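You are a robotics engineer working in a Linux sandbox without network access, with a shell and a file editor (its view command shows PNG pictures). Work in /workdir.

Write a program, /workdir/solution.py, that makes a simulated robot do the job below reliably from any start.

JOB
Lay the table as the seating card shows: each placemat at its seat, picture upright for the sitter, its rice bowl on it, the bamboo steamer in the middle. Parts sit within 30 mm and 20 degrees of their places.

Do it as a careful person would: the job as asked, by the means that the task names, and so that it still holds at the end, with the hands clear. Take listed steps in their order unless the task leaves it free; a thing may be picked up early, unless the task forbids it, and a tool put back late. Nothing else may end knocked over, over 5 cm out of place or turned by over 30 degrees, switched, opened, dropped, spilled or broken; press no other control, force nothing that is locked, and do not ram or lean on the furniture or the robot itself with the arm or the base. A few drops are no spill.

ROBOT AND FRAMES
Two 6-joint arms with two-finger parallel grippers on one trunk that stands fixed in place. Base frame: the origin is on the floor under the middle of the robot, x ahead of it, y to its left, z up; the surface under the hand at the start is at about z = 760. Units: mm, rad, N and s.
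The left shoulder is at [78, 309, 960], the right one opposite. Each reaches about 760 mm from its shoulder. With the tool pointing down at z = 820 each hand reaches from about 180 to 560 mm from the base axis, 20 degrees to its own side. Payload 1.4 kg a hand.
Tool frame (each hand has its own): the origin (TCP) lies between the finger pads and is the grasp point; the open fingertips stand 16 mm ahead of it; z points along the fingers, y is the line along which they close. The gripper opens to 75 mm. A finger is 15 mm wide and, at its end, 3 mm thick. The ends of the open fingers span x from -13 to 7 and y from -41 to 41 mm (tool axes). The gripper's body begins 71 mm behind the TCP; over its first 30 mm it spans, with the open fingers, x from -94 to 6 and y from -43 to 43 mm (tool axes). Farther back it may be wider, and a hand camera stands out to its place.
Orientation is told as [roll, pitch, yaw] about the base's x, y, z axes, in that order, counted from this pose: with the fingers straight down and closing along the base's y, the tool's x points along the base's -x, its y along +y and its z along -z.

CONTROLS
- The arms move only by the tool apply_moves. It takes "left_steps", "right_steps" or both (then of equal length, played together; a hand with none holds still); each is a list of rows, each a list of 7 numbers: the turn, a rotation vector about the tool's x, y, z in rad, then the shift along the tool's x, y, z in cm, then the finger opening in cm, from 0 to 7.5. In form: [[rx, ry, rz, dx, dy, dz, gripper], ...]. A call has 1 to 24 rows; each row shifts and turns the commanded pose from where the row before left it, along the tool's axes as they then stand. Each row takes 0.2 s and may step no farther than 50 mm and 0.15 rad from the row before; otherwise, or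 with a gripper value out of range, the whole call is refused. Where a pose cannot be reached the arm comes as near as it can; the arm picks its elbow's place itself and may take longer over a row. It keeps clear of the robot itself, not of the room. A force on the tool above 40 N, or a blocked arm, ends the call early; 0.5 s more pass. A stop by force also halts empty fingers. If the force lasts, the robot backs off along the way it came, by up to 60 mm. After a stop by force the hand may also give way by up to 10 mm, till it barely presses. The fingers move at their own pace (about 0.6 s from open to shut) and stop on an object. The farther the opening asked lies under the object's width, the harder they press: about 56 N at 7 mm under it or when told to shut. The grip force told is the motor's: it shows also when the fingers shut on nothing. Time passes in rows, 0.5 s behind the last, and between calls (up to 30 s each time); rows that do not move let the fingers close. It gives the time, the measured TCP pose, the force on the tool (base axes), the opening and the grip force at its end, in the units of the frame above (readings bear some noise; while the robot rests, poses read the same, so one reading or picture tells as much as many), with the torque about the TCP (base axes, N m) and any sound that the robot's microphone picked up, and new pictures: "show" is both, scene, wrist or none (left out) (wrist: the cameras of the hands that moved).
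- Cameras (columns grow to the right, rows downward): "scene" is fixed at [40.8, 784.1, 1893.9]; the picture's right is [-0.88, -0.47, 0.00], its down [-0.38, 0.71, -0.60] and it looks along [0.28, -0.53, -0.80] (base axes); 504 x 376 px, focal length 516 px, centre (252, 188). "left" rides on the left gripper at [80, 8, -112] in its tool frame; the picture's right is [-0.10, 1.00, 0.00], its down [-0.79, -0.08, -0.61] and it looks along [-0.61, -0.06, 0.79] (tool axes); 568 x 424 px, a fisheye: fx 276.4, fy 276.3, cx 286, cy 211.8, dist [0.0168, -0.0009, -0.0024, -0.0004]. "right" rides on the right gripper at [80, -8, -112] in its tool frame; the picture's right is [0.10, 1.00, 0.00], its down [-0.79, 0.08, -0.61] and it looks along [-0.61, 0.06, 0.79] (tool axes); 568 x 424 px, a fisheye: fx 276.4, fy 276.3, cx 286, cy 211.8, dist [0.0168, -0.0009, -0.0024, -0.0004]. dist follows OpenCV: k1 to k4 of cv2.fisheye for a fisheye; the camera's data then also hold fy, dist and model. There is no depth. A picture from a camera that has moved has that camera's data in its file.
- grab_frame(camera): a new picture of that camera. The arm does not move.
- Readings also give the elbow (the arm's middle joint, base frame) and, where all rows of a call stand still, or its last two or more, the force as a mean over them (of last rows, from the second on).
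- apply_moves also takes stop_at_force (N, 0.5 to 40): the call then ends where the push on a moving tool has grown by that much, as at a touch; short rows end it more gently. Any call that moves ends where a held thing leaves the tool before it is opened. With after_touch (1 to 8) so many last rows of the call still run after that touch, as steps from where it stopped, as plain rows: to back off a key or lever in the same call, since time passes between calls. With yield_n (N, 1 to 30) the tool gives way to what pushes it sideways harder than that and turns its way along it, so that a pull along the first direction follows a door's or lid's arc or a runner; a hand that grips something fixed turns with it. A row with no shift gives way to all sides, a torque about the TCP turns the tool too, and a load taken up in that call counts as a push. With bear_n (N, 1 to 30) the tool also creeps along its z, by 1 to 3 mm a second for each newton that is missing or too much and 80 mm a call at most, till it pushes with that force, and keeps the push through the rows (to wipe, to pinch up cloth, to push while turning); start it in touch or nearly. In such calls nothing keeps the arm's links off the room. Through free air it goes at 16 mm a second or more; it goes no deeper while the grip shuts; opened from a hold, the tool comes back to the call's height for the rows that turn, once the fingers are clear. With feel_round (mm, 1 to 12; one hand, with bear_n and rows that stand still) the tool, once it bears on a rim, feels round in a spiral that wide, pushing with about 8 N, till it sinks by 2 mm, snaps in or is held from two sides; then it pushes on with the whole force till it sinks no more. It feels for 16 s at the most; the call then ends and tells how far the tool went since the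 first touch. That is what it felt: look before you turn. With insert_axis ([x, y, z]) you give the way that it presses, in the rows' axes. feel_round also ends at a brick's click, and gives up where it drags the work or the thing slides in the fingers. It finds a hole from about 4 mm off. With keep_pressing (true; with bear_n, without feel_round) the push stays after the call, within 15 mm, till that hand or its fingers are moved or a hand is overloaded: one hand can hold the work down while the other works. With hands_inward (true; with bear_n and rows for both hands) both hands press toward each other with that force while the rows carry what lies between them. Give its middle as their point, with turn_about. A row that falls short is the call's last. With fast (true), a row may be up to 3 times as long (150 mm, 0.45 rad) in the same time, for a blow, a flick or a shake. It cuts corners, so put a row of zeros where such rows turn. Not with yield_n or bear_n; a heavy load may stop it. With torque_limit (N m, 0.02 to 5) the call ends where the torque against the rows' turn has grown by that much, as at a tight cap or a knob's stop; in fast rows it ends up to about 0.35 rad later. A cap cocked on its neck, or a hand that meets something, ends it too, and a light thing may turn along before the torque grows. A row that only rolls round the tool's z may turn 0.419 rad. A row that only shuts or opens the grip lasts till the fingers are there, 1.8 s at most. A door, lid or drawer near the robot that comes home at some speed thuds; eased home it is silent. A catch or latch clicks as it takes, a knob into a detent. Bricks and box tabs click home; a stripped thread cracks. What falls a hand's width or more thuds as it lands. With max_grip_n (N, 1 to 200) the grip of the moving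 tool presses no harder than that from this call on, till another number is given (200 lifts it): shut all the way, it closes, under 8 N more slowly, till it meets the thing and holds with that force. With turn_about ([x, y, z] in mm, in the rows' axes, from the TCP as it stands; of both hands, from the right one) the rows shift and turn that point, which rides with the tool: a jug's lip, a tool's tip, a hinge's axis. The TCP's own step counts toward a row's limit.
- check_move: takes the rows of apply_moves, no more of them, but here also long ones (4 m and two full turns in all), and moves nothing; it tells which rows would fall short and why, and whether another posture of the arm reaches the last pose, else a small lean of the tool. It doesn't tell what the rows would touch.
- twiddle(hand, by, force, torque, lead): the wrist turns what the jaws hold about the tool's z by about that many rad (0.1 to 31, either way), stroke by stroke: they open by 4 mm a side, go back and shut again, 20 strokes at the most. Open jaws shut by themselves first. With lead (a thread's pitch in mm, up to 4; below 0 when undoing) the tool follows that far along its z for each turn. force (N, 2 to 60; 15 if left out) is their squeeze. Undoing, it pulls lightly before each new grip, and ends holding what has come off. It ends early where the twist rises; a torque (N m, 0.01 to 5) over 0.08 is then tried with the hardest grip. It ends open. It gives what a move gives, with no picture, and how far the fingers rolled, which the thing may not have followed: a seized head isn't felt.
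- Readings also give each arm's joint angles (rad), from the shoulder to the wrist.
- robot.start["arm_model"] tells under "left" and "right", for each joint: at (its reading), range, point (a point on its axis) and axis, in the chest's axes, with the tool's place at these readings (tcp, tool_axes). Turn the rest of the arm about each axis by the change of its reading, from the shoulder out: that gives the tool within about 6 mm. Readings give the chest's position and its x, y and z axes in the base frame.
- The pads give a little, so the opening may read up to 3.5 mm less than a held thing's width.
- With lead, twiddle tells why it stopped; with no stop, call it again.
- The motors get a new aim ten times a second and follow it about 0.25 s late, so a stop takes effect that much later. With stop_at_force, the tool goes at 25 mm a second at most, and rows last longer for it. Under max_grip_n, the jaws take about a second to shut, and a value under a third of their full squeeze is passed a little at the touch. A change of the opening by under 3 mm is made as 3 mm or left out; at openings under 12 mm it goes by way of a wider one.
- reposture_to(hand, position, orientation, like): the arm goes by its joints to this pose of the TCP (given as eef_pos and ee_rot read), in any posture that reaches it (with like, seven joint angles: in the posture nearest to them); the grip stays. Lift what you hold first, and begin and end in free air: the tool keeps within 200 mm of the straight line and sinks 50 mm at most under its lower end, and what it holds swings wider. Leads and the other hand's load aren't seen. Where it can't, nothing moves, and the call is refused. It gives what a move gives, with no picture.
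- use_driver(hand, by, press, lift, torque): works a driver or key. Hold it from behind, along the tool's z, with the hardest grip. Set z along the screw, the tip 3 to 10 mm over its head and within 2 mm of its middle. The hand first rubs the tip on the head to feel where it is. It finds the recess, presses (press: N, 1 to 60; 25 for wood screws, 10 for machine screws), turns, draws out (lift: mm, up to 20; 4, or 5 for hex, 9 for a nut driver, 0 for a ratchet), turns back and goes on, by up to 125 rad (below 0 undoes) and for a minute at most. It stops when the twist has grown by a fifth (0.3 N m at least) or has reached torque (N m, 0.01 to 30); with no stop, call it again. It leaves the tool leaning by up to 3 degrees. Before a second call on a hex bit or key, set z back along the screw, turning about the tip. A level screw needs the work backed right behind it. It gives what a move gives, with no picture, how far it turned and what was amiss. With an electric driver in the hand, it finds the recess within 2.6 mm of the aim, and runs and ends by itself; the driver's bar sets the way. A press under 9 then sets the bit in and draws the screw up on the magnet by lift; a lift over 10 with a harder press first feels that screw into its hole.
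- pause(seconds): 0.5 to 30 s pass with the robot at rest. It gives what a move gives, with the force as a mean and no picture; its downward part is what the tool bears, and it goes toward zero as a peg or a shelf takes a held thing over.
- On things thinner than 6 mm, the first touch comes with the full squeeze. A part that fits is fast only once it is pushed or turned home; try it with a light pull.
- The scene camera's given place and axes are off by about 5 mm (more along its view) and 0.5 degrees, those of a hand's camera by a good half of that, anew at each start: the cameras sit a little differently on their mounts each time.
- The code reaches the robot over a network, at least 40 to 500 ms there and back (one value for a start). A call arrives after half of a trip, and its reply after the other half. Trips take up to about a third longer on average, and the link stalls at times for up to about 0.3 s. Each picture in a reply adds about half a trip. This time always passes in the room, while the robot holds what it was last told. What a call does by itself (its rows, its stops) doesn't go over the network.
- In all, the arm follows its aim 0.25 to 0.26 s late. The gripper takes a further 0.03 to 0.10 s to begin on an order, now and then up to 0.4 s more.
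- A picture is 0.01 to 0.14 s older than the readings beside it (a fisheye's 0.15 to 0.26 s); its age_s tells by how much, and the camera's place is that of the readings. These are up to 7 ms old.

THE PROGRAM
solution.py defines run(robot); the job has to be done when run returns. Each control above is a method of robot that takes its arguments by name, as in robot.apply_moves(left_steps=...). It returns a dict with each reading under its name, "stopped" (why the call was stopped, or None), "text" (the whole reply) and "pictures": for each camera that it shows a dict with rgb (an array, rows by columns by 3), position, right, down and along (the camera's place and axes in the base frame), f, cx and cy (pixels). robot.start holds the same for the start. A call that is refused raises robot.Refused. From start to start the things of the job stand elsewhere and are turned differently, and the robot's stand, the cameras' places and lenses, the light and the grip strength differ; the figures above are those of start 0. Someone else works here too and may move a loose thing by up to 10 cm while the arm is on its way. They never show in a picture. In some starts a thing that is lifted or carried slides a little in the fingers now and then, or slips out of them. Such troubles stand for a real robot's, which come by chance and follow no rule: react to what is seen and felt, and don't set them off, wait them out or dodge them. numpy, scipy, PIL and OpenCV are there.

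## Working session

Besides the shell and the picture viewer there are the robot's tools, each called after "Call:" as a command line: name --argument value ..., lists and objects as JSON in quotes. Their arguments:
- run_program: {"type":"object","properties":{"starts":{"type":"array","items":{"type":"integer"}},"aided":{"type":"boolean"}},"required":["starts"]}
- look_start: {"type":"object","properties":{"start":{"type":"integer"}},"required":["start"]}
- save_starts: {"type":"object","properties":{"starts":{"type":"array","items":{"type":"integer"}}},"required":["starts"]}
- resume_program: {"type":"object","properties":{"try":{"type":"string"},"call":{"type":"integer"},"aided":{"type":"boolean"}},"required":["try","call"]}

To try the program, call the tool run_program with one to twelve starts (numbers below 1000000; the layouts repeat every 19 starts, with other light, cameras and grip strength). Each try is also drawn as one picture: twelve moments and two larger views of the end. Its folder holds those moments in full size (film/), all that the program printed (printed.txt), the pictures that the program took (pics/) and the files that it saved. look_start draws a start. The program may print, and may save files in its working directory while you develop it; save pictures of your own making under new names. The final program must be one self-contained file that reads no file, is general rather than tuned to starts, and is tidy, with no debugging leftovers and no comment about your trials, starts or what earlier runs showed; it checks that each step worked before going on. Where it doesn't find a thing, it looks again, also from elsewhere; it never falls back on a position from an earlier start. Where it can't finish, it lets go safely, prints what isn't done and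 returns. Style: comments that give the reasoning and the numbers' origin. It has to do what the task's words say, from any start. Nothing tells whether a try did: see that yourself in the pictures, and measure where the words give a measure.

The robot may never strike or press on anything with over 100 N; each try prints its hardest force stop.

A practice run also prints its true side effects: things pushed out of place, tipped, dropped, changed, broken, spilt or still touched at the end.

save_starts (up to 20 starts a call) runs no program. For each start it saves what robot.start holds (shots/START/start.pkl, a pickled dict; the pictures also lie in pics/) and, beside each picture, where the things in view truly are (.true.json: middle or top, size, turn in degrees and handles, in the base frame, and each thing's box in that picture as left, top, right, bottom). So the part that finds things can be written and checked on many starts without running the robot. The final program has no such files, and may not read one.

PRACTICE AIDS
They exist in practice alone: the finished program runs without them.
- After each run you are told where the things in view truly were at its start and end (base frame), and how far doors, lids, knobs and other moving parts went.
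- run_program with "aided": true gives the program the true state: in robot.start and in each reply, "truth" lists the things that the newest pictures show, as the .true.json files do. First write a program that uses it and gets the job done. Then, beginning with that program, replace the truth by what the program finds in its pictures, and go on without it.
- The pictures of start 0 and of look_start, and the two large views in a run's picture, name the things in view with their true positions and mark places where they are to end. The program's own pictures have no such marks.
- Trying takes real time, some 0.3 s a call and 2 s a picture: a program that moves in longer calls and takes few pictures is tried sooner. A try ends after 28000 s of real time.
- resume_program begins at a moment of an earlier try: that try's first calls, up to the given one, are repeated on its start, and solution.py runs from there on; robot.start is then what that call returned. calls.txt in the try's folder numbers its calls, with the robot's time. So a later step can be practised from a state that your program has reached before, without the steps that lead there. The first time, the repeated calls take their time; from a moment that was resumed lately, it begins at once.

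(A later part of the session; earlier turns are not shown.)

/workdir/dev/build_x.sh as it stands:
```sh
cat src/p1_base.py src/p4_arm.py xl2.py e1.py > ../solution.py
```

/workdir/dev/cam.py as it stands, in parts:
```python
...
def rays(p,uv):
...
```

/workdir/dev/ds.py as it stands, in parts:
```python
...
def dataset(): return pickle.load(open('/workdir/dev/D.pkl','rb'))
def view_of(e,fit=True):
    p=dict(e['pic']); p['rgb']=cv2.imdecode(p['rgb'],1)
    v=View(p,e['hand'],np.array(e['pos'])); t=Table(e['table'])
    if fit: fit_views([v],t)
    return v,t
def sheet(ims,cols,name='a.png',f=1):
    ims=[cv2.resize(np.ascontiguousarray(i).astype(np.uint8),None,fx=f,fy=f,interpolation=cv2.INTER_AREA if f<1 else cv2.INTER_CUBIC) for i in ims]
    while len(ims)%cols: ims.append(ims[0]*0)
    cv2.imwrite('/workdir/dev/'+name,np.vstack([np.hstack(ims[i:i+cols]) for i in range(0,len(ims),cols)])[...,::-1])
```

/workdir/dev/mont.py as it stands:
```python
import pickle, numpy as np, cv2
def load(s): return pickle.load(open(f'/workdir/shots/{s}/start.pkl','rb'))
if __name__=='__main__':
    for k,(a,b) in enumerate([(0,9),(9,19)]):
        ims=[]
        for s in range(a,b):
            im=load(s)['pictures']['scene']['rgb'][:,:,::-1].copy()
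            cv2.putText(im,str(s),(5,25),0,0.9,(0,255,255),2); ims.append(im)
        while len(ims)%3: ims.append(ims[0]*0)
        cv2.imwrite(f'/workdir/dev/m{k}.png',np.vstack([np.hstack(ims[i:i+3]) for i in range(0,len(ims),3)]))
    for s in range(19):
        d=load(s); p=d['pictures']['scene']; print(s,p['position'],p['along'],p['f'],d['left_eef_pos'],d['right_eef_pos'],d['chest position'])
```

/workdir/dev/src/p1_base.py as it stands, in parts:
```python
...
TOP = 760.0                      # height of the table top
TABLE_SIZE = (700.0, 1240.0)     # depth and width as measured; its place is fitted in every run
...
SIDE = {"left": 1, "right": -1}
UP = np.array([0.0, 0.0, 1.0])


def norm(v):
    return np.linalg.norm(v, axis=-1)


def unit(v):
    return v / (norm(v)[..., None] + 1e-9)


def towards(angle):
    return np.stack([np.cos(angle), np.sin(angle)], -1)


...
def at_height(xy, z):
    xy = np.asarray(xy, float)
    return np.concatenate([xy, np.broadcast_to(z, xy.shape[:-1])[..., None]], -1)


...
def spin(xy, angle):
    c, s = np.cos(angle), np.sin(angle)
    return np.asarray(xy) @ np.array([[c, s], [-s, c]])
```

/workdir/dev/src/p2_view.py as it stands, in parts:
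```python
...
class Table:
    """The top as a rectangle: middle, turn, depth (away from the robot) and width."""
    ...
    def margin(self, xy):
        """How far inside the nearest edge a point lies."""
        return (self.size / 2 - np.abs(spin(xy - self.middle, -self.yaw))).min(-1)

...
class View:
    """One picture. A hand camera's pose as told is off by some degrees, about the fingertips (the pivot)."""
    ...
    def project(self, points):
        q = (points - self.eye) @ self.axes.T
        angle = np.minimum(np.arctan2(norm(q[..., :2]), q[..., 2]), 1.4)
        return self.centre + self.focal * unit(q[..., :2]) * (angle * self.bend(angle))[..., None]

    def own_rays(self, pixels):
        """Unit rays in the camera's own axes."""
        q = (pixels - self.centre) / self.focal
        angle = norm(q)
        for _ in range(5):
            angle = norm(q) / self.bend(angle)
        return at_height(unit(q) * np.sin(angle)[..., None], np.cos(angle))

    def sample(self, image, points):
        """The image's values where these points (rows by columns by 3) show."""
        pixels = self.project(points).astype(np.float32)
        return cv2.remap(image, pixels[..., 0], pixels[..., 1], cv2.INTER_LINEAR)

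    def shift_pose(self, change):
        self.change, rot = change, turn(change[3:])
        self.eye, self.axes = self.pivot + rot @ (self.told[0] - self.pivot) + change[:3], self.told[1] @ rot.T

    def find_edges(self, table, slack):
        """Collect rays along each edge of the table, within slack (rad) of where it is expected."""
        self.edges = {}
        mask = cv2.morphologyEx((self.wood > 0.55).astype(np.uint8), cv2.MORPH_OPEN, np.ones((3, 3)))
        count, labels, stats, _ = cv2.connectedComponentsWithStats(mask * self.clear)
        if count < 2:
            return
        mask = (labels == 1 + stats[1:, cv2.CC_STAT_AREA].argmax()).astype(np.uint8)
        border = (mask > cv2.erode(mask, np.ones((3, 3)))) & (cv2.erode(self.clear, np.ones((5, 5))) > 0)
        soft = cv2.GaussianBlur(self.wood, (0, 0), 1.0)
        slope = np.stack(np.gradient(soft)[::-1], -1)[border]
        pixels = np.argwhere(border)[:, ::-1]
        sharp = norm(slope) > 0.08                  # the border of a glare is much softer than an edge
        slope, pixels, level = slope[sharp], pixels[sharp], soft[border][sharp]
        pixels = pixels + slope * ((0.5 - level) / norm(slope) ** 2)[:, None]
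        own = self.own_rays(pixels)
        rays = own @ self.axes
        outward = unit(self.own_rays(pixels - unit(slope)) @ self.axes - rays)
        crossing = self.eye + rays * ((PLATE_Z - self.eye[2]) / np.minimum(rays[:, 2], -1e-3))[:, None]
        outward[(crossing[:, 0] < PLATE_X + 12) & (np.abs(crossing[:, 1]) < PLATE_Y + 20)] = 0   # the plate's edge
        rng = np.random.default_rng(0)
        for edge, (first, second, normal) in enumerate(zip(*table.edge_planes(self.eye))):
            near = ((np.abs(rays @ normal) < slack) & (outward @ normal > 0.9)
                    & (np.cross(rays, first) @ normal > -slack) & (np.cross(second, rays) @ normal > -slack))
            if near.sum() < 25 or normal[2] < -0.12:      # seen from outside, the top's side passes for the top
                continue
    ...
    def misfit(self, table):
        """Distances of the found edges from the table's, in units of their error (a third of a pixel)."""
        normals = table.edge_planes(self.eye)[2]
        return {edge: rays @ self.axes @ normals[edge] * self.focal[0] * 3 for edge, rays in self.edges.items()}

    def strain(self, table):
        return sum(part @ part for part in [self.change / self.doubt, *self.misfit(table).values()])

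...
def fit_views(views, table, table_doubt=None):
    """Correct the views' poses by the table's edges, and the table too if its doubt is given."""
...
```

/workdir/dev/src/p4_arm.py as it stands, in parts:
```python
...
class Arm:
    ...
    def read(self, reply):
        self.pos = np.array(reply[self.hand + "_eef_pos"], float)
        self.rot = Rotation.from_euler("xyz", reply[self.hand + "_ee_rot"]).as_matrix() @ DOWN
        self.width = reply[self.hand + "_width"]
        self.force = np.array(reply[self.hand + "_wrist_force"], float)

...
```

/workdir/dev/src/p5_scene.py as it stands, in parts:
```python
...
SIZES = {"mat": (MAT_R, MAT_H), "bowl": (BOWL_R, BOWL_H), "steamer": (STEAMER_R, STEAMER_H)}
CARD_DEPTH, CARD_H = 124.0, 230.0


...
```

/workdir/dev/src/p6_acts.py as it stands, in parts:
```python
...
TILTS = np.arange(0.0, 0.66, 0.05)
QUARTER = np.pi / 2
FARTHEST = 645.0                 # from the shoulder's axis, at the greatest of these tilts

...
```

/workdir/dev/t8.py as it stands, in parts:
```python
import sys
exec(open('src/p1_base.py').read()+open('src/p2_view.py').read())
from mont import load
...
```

View /workdir/dev/a.png

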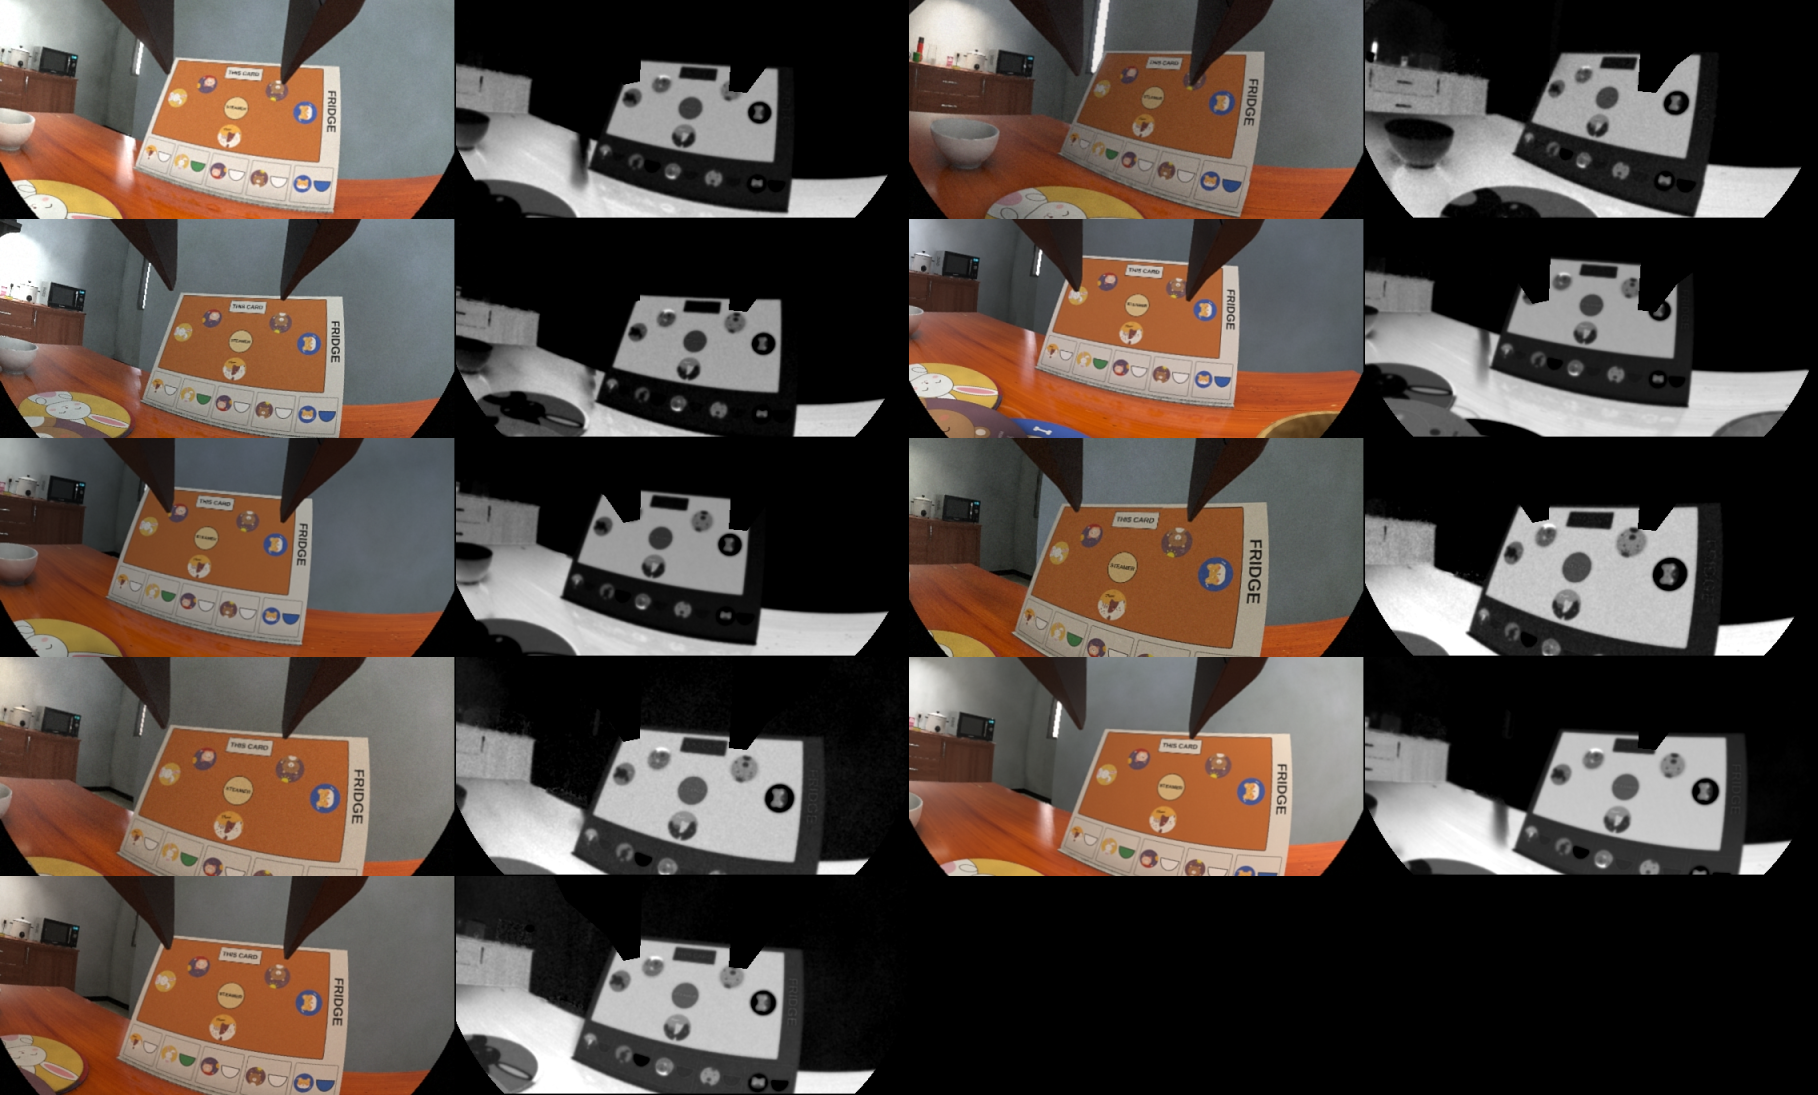

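```bash
cd /workdir/dev; python3 - <<'E'
s=open('src/p2_view.py').read()
old=s[s.index("    def find_edges(self, table, slack):"):s.index("        own = self.own_rays(pixels)\n")]
new='''    def red_patches(self):
        """Masks of the larger patches that are about as red as the wood, the largest first."""
        mask = cv2.morphologyEx((self.wood > 0.55).astype(np.uint8), cv2.MORPH_OPEN, np.ones((3, 3)))
        _, labels, stats, _ = cv2.connectedComponentsWithStats(mask * self.clear, connectivity=4)
        areas = stats[1:, cv2.CC_STAT_AREA]
        return [(labels == 1 + i).astype(np.uint8) for i in np.argsort(-areas) if areas[i] > 1000]

    def border_of(self, mask):
        """Points on the sharp border of a red patch, to a part of a pixel, and the way inward at each."""
        border = (mask > cv2.erode(mask, np.ones((3, 3)))) & (cv2.erode(self.clear, np.ones((5, 5))) > 0)
        soft = cv2.GaussianBlur(self.wood, (0, 0), 1.0)
        slope = np.stack(np.gradient(soft)[::-1], -1)[border]
        sharp = norm(slope) > 0.08                  # the border of a glare is much softer than an edge
        slope, pixels, level = slope[sharp], np.argwhere(border)[sharp, ::-1], soft[border][sharp]
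        return pixels + slope * ((0.5 - level) / norm(slope) ** 2)[:, None], unit(slope)

    def find_edges(self, table, slack):
        """Collect rays along each edge of the table, within slack (rad) of where it is expected."""
        self.edges = {}
        patches = self.red_patches()
        if not patches:
            return
        pixels, inward = self.border_of(patches[0])
'''
s=s.replace(old,new).replace("self.own_rays(pixels - unit(slope))","self.own_rays(pixels - inward)")
open('src/p2_view.py','w').write(s)
E
cat > t21.py <<'E'
exec(open('ds.py').read())
from mont import load
D=dataset()
cards={}
for e in D:
    for t in e['truth'] or []:
        if 'card' in t['name']: cards.setdefault(e['run'],np.array(t['centre'][:2]+[np.radians(t['yaw']+90)]))
def face(card,g):
    back=towards(card[2]); right=at_height(spin(back,-np.pi/2),0.); up=at_height(np.sin(g[3])*back,np.cos(g[3]))
    return at_height(card[:2]-62*back,TOP)+g[1]*right+g[2]*up,right,up
def res(view,own,card,g):
    o,r,u=face(card,g); n=np.cross(r,u); rays=own@view.axes
    p=view.eye-o+rays*(((o-view.eye)@n)/(rays@n))[:,None]
    return np.maximum(np.abs(p@r)-g[0]/2,np.abs(p@u)-g[4]/2)
def outer(m):
    out=np.zeros_like(m); cv2.drawContours(out,cv2.findContours(m,cv2.RETR_EXTERNAL,cv2.CHAIN_APPROX_NONE)[0],-1,1,-1); return out
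items=[]
g0=np.array([300,-13,150,.35,169])
for e in D:
    if e['tag']=='card' or (e['i']<4 and e['run'][:3]=='025') or (e['tag']!='card' and e['run'][:3]=='020' and e['i']<1):
        v,t=view_of(e,e['tag']!='card'); c=cards[e['run']]
        px=v.project(face(c,g0)[0]).astype(int)
        if not(0<px[0]<568 and 0<px[1]<424): continue
        for m in v.red_patches():
            m=outer(m)
            if m[px[1],px[0]] and m.sum()<45000:
                own=v.own_rays(v.border_of(m)[0])
                if len(own)>200: items.append((v,t,own[::3],c,e['run']+e['tag']))
for s in (0,1,2,4,5,7,8,10,12,15,16,18):
    v=View(load(s)['pictures']['scene']); run=[r for r in cards if r.endswith(f'start{s}')][0]; t=Table([e for e in D if e['run']==run][0]['table']); fit_views([v],t); c=cards[run]
    px=v.project(face(c,g0)[0]).astype(int)
    for m in v.red_patches():
        m=outer(m)
        if m[px[1],px[0]] and m.sum()<15000: items.append((v,t,v.own_rays(v.border_of(m)[0])[::2],c,f'scene{s}'))
print(len(items))
def F(x):
    g=g0+x[:5]*[1,1,1,.01,1]; out=[]
    for (v,t,own,c,n),y in zip(items,x[5:].reshape(-1,6)):
        v.shift_pose(y*v.doubt); r=res(v,own,c,g)*400/norm(v.eye-face(c,g)[0])
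        out+=[y,np.sign(r)*np.sqrt(np.log1p((r/sc)**2))*.5]+list(v.misfit(t).values())
    return np.concatenate(out)
x=np.concatenate([np.zeros(5)]+[it[0].change/it[0].doubt for it in items])
for sc in (10,3,1):
    x=least_squares(F,x,method='lm',max_nfev=15*len(x)).x; g=g0+x[:5]*[1,1,1,.01,1]; print(g*[1,1,1,57.3,1])
F(x)
for v,t,own,c,n in items: r=res(v,own,c,g); print(n,len(own),np.median(np.abs(r)).round(2),(np.abs(r)<2).mean().round(2),v.change[:3],np.degrees(v.change[3:]))
E
time OMP_NUM_THREADS=1 python3 t21.py
```

```text
51
[290.6 -10.4 160.9  24.6 160.8]
[293.1 -10.2 161.8  25.3 164.6]
[293.7 -10.8 161.9  25.3 165.5]
021_start0card 217 0.21 0.81 [0.4 3.3 3.1] [-0.7 -0.7  0. ]
025_start0 156 0.81 0.62 [-5.8 -1.9  3.6] [ 0.7  1.9 -1.6]
025_start0 143 0.64 0.7 [-0.5  2.8 -0.2] [ 0.2 -0.5 -0.1]
025_start0card 218 0.21 0.82 [0.6 3.3 3.3] [-0.6 -0.6  0. ]
025_start4 196 1.07 0.58 [ 8.3  4.9 -0.8] [ 0.3 -2.2 -0.2]
025_start4 140 4.22 0.49 [ 0.4 -3.3  2.6] [-1.2  2.4 -1.1]
025_start4card 196 0.16 0.97 [ 4.1 -0.5 -5.2] [-1.6  1.6  0.3]
025_start7 187 0.61 0.63 [ 2.1  1.7 -0.2] [-0.7 -1.9  2.3]
025_start7 258 0.44 0.76 [0.1 0.6 3.9] [-1.9 -0.1  1.2]
025_start7 144 0.5 0.7 [ 4.   3.  -2.6] [-4.5  2.4  1.4]
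025_start7card 241 0.28 0.73 [ 4.5  4.9 -9.5] [-5.2  1.7 -0.5]
025_start8 130 0.39 0.78 [3.4 2.2 5.6] [-2.8 -2.9  2.1]
025_start8 230 0.39 0.65 [-3.9  3.3  5.8] [-3.8 -0.   0.8]
025_start8 132 0.82 0.7 [-8.7  1.2 12.2] [-0.6 -3.1 -1.1]
025_start8card 219 0.26 0.85 [-9.9  2.5  8.3] [ 1.8 -3.6  0.8]
025_start12 130 1.07 0.74 [-2.2 -0.5 -2.7] [-0.4 -0.7  2. ]
025_start12 242 0.49 0.79 [-8.1  4.2 -8. ] [-0.2 -0.2  2.2]
025_start12 175 0.64 0.63 [ 0.1 -4.1 -7.6] [-0.6  3.7 -0.7]
025_start12card 230 0.24 0.74 [ 3.4  1.5 -8.2] [-0.8  4.7 -1. ]
025_start16 168 0.83 0.58 [ -0.2 -11.9   2.1] [-0.4 -2.7  2.9]
025_start16 173 1.09 0.58 [-1.5  8.2  4. ] [ 0.1  4.6 -0.1]
025_start16card 235 0.37 0.67 [ -0.2  -0.6 -10.5] [-2.7  4.7 -1.2]
020_start1card 197 0.22 0.91 [-1.9  0.5 -4.6] [-0.2  1.9 -0.8]
020_start2card 205 0.23 0.84 [ 0.1  2.3 -9.4] [-3.   3.4 -0.5]
020_start4card 258 0.18 0.82 [ 2.9  4.3 -5.8] [-1.1  1.8  0.6]
020_start5far 229 0.41 0.76 [ 2.3 -4.3 -8.4] [ 2.7 -2.  -1.5]
020_start5card 274 0.12 0.96 [-1.  -0.  -2.8] [ 1.8  1.9 -1.4]
020_start8far 238 0.4 0.68 [-5.5  1.5  6.2] [-3.6 -0.1  0.3]
020_start8card 260 0.16 1.0 [-12.1   5.1  10.5] [ 1.7 -2.9  0.3]
020_start10far 264 0.52 0.59 [-7.6  1.5  2.2] [-0.6 -0.4 -1.2]
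020_start10card 258 0.14 1.0 [7.1 7.5 4.9] [-0.9 -1.1 -0.2]
020_start12far 183 0.31 1.0 [-8.3  2.9 -5.7] [-0.6 -0.   2.3]
020_start12card 286 0.16 0.8 [  5.6  -0.1 -13.2] [-0.1  4.1  0.3]
020_start15far 194 1.21 0.56 [-0.4 -3.3  1.3] [ 2.9  1.  -1.8]
020_start15card 282 0.24 0.87 [-3.6  1.9  3.3] [ 0.2 -0.2  0.5]
020_start16far 179 0.34 0.73 [ 0.1 -9.5  2. ] [-0.7 -3.   2.8]
020_start16card 283 0.15 0.87 [  2.7  -4.4 -14.8] [-2.8  4.5 -0.3]
020_start18far 244 0.8 0.68 [-0.5  2.1 -0.2] [ 3.6  0.4 -3.4]
020_start18card 228 0.13 1.0 [8.2 8.4 0.2] [-2.1  0.7 -0.4]
scene0 233 2.96 0.31 [ 5.8 -6.5  3.7] [ 0.3  0.4 -0.2]
scene1 197 1.4 0.58 [-2.1 -2.  -0.2] [0.2 0.  0.2]
scene2 299 1.71 0.54 [ 1.9 -9.9  6. ] [ 0.6  0.6 -0.1]
scene4 273 1.27 0.58 [ 3.9 -6.  -6.2] [-0.1  1.   0.1]
scene5 253 3.28 0.24 [-6.4  0.7 -3.4] [0.4 0.3 0.4]
scene7 155 2.17 0.44 [ 0.6 -5.2  3.3] [ 0.5  0.1 -0.1]
scene8 269 1.53 0.57 [ 2.  -2.8 -0.2] [ 0.2  0.  -0. ]
scene10 273 1.08 0.63 [-0.1  0.7 -2.2] [-0.2  0.3 -0.3]
scene12 263 3.47 0.28 [-3.9 -4.6 -3. ] [ 0.4 -0.3 -1. ]
scene15 183 3.78 0.14 [ 0.8 -6.9  2.1] [-0.1  0.6  0. ]
scene16 162 2.35 0.44 [ 0.5 -1.9  1.5] [ 0.2  0.4 -0.5]
scene18 223 1.5 0.63 [ 3.5 -3.1 -3.6] [ 0.1 -0.1 -0.1]
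real	2m54.507s
user	2m52.891s
sys	0m1.675s
```

```bash
cd /workdir/dev
cat > src/p3_find.py <<'E'
# ---------------------------------------------------------------- finding the card

# The card as measured: its size, the lean of its face, and the plan of the table on that face
# (scale, and its middle to the right of and above the middle of the foot).
CARD_WIDTH, CARD_DEPTH, CARD_H, CARD_LEAN = 340.0, 124.0, 230.0, np.radians(25.3)
PLAN_SCALE, PLAN_MIDDLE = 0.2368, np.array([-10.8, 162.0])


class Card:
    """The card, by the middle of its footprint and the way that its back points."""

    def __init__(self, xy, yaw):
        self.xy, self.yaw = np.array(xy, float), yaw
        self.back, self.left = towards(yaw), towards(yaw + QUARTER)
        self.foot = self.xy - CARD_DEPTH / 2 * self.back
        self.axes = np.array([at_height(-self.left, 0.0), at_height(np.sin(CARD_LEAN) * self.back, np.cos(CARD_LEAN))])

    def gap(self, xy):
        beyond = np.abs(spin(xy - self.xy, -self.yaw)) - (CARD_DEPTH / 2, CARD_WIDTH / 2)
        return norm(np.maximum(beyond, 0)) + np.minimum(beyond.max(-1), 0)

    def on_plan(self, local):
        """Where the plan shows points of the table, given in the table's own axes."""
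        return at_height(self.foot, TOP) + (PLAN_MIDDLE + PLAN_SCALE * spin(local, QUARTER)) @ self.axes

    def off_outline(self, eye, rays):
        """How far outside the plan's outline, across and up the face, these rays meet it."""
        to_plan, normal = self.on_plan(np.zeros(2)) - eye, np.cross(*self.axes)
        hits = rays * (to_plan @ normal / (rays @ normal))[:, None] - to_plan
        return np.abs(hits @ self.axes.T) - PLAN_SCALE * np.array(TABLE_SIZE[::-1]) / 2, hits @ self.axes.T


def find_card(view, table):
    """The card, from the outline of its orange plan, or None. The view's pose is corrected with it."""
    start = view.change
    for patch in view.red_patches()[:5]:
        cv2.drawContours(patch, cv2.findContours(patch, cv2.RETR_EXTERNAL, cv2.CHAIN_APPROX_NONE)[0], -1, 1, -1)
        own = view.own_rays(view.border_of(patch)[0])[::2]
        view.shift_pose(start)
        ray = view.own_rays(np.argwhere(patch).mean(0)[::-1]) @ view.axes
        far = (TOP + PLAN_MIDDLE[1] * np.cos(CARD_LEAN) - view.eye[2]) / min(ray[2], -0.01)
        guess = (view.eye + far * ray)[:2]
        if len(own) < 80 or table.margin(guess) < -150:
            continue

        def misfits(x, scale):
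            view.shift_pose(x[:6] * view.doubt)
            off = Card(x[6:8], x[8]).off_outline(view.eye, own @ view.axes)[0].max(1)
            # Where a picture or a label touches the outline, the border strays: the logarithm disregards that.
            return np.concatenate([x[:6], np.sign(off) * np.sqrt(np.log1p((off / scale) ** 2)), *view.misfit(table).values()])

        x = np.r_[start / view.doubt, guess, table.yaw]
        for scale in (20, 4, 1):
            x = least_squares(misfits, x, args=(scale,), method="lm", max_nfev=200).x
        misfits(x, 1)
        card = Card(x[6:8], x[8])
        off, hits = card.off_outline(view.eye, own @ view.axes)
        on = np.abs(off) < 1.5
        sides = [(on[:, axis] & (hits[:, axis] * sign > 0)).sum() for axis in (0, 1) for sign in (1, -1)]
        if on.any(1).mean() > 0.55 and min(sides) > 8 and view.strain(table) < 60 and table.margin(card.xy) > 0:
            return card
    view.shift_pose(start)
    return None
E
python3 - <<'E'
s=open('src/p1_base.py').read()
s=s.replace('UP = np.array([0.0, 0.0, 1.0])\n','UP = np.array([0.0, 0.0, 1.0])\nQUARTER = np.pi / 2\n'); open('src/p1_base.py','w').write(s)
s=open('src/p6_acts.py').read(); s=s.replace('QUARTER = np.pi / 2\n',''); open('src/p6_acts.py','w').write(s)
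s=open('src/p5_scene.py').read(); s=s.replace('CARD_DEPTH, CARD_H = 124.0, 230.0\n',''); open('src/p5_scene.py','w').write(s)
E
cat > t22.py <<'E'
exec(open('ds.py').read())
import time
D=dataset(); cards={}
for e in D:
    for t in e['truth'] or []:
        if 'card' in t['name']: cards.setdefault(e['run'],np.array(t['centre'][:2]+[t['yaw']+90]))
ims=[]
for e in D:
    if e['tag'] in('card','far') or (e['i']<6 and e['run'][:3]=='025'):
        v,t=view_of(e); t0=time.time(); c=find_card(v,t)
        if c is None and e['tag']!='card': continue
        print(e['run'],e['i'],e['tag'],list(v.edges),c and np.r_[c.xy,np.degrees(c.yaw)]-cards[e['run']],'%.1fs'%(time.time()-t0))
        if c and e['tag']=='card' and e['run'][:3]=='025':
            g=np.stack(np.meshgrid(np.arange(400,-700,-2.),np.arange(700,-800,-2.),indexing='ij'),-1)
            im=v.sample(v.rgb*v.clear[...,None],c.on_plan(g)).astype(np.uint8).copy()
            for n,(u,w) in dict(a=(0,245),b=(0,27),c=(-497,11),d=(497,11),e=(-277,-142),f=(277,-142)).items(): cv2.circle(im,(int((700+u)/2),int((400+w)/2)),42,(0,255,0))
            cv2.rectangle(im,(40,25),(660,375),(0,255,0)); ims.append(im)
sheet(ims[:4],2)
E
python3 t22.py
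```

```text
021_start0 4 card [0] [-8.  -5.   0.4] 0.2s
025_start0 0  [0, 3] [2.1 4.  0.5] 0.3s
025_start0 4 card [0] [-10.4  -4.6   0.5] 0.1s
025_start4 1  [0, 1] [-3.2 -7.6 -1.6] 0.1s
025_start4 4 card [0, 3] None 0.2s
025_start7 1  [0, 1] [-1.3 -5.3 -0.9] 0.2s
025_start7 4 card [0] [-6.2 -7.4 -1.1] 0.2s
025_start8 1  [0, 1] [ 0.3 -1.9  0. ] 0.2s
025_start8 3  [0] [ 0.8 -7.4 -0.2] 0.4s
025_start8 4 card [] None 0.1s
025_start12 1  [0, 1] [ 4.7 -5.8 -1.2] 0.2s
025_start12 4 card [0, 3] None 0.2s
025_start16 3  [0, 3] [-3.6  2.4 -0.6] 0.3s
025_start16 4 card [0] [-7.2  1.2 -0.4] 0.2s
020_start1 0 far [0, 1] [ 4.5 -1.3 -0. ] 0.2s
020_start1 5 card [0] [0.1 1.6 0.5] 0.1s
020_start2 0 far [0, 1] [-5.5 12.1  0.3] 0.3s
020_start2 5 card [0] [-6.2 -0.7  0.4] 0.2s
020_start4 0 far [0, 1] [-1.2 -5.9 -1.3] 0.2s
020_start4 5 card [0] [-1.5 -5.8 -0.4] 0.2s
020_start5 0 far [0, 1] [ 1.9  1.3 -0.5] 0.2s
020_start5 5 card [] [-0.2  2.8  1.5] 0.0s
020_start8 0 far [0, 1] [ 0.4  0.5 -0.4] 0.2s
020_start8 4 far [0] [  2.6 -12.1  -0.4] 0.2s
020_start8 5 card [] [13.  -6.6  0.1] 0.0s
020_start10 0 far [0, 1] [ 1.8 -0.9 -0.2] 0.2s
020_start10 4 far [0, 3] [-1.5 -5.1 -0.4] 0.7s
020_start10 5 card [] [-7.  -7.4  0.4] 0.0s
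020_start12 0 far [0, 1] [ 8.2 -2.7 -0.3] 0.2s
020_start12 5 card [] [-4.9 -0.6 -0.4] 0.1s
020_start15 0 far [0, 1] [-0.6  5.8  0.9] 0.4s
020_start15 4 far [0, 3] [-1.   0.6  0.7] 0.2s
020_start15 5 card [] [ 4.1 -3.8 -0.2] 0.0s
020_start16 0 far [0, 1] [-1.1  5.1 -0.2] 0.6s
020_start16 4 far [0, 3] [ 0.4  3.  -0.3] 0.2s
020_start16 5 card [] [-2.4  5.3  0.2] 0.1s
020_start18 0 far [0, 1] [1.4 2.7 1.2] 0.2s
020_start18 4 far [0] [-2.7 -3.6  0.8] 0.1s
020_start18 5 card [] [-8.1 -7.8  0.7] 0.0s
```

View /workdir/dev/a.png

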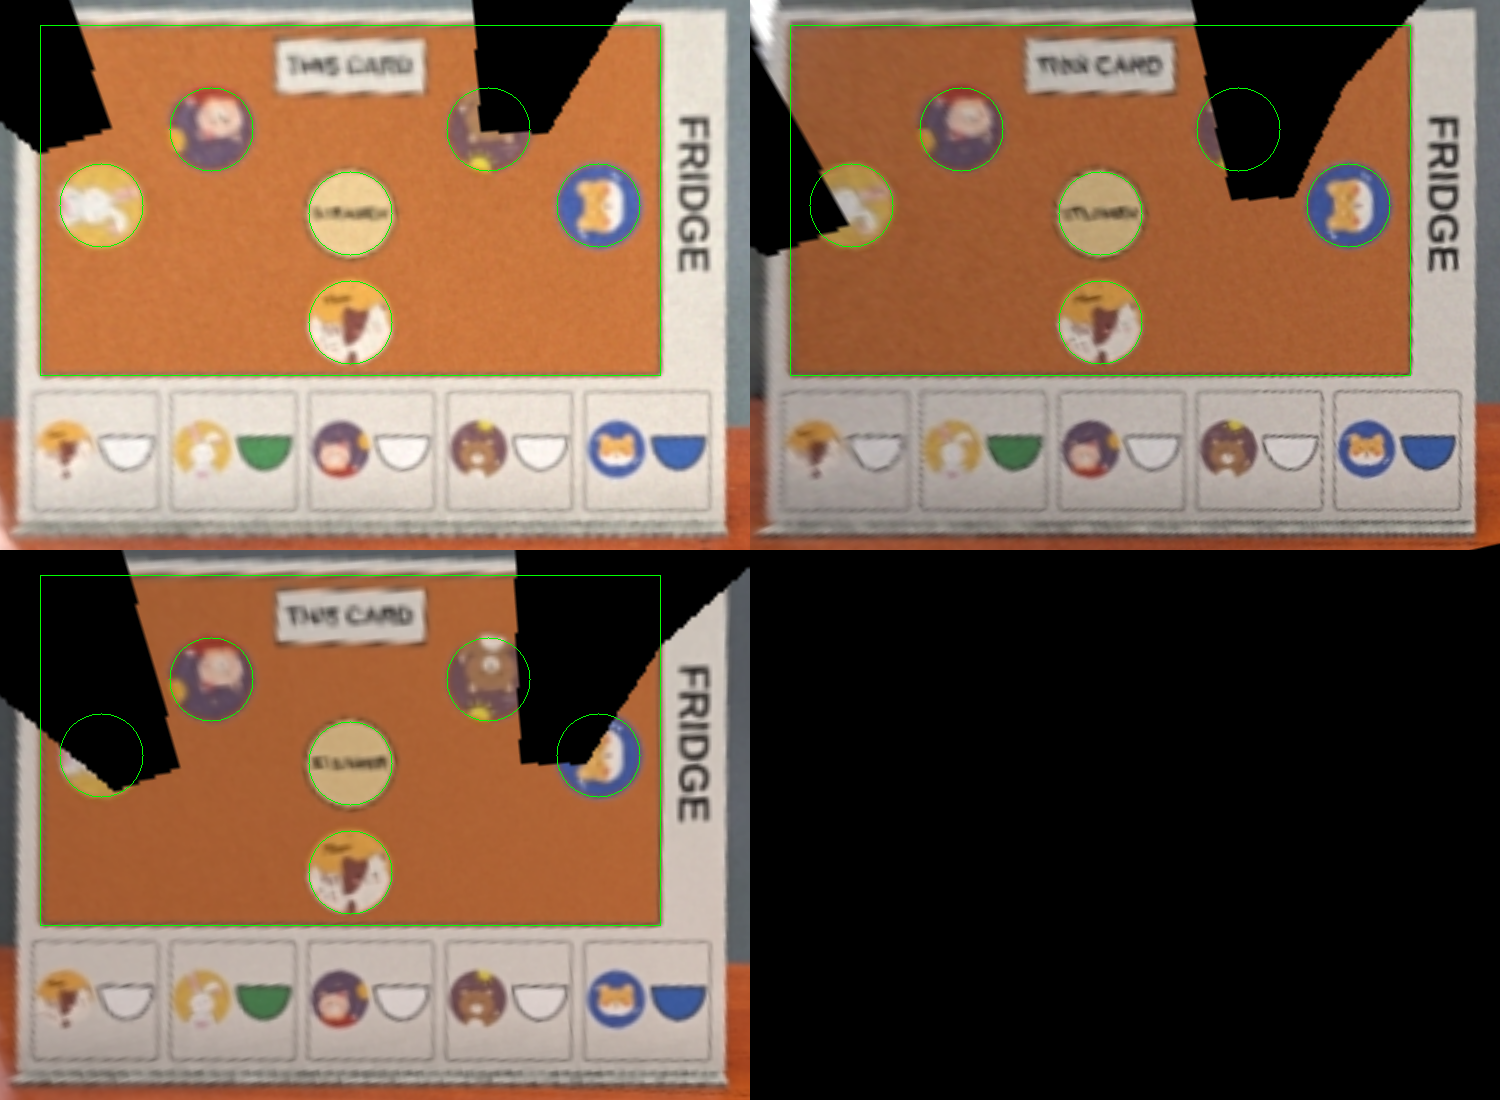

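```bash
cd /workdir/dev; cat > t23.py <<'E'
exec(open('ds.py').read())
D=dataset(); ims=[]
for e in D:
    if e['tag']=='card' and e['run'] in('025_start8','025_start4'):
        v,t=view_of(e,False); P=v.red_patches(); print([p.sum() for p in P], find_card(v,t))
        im=v.rgb*.5
        for p,c in zip(P,[(90,0,0),(0,90,0),(0,0,120),(90,90,0),(0,90,90)]): im+=p[...,None]*np.array(c)
        ims.append(im[::-1,::-1])
sheet(ims,2)
E
python3 t23.py
```

```text
[np.uint64(25488), np.uint64(16085), np.uint64(6574)] <__main__.Card object at 0x7f7b2ad26150>
[np.uint64(16311), np.uint64(14811), np.uint64(3838)] None
```

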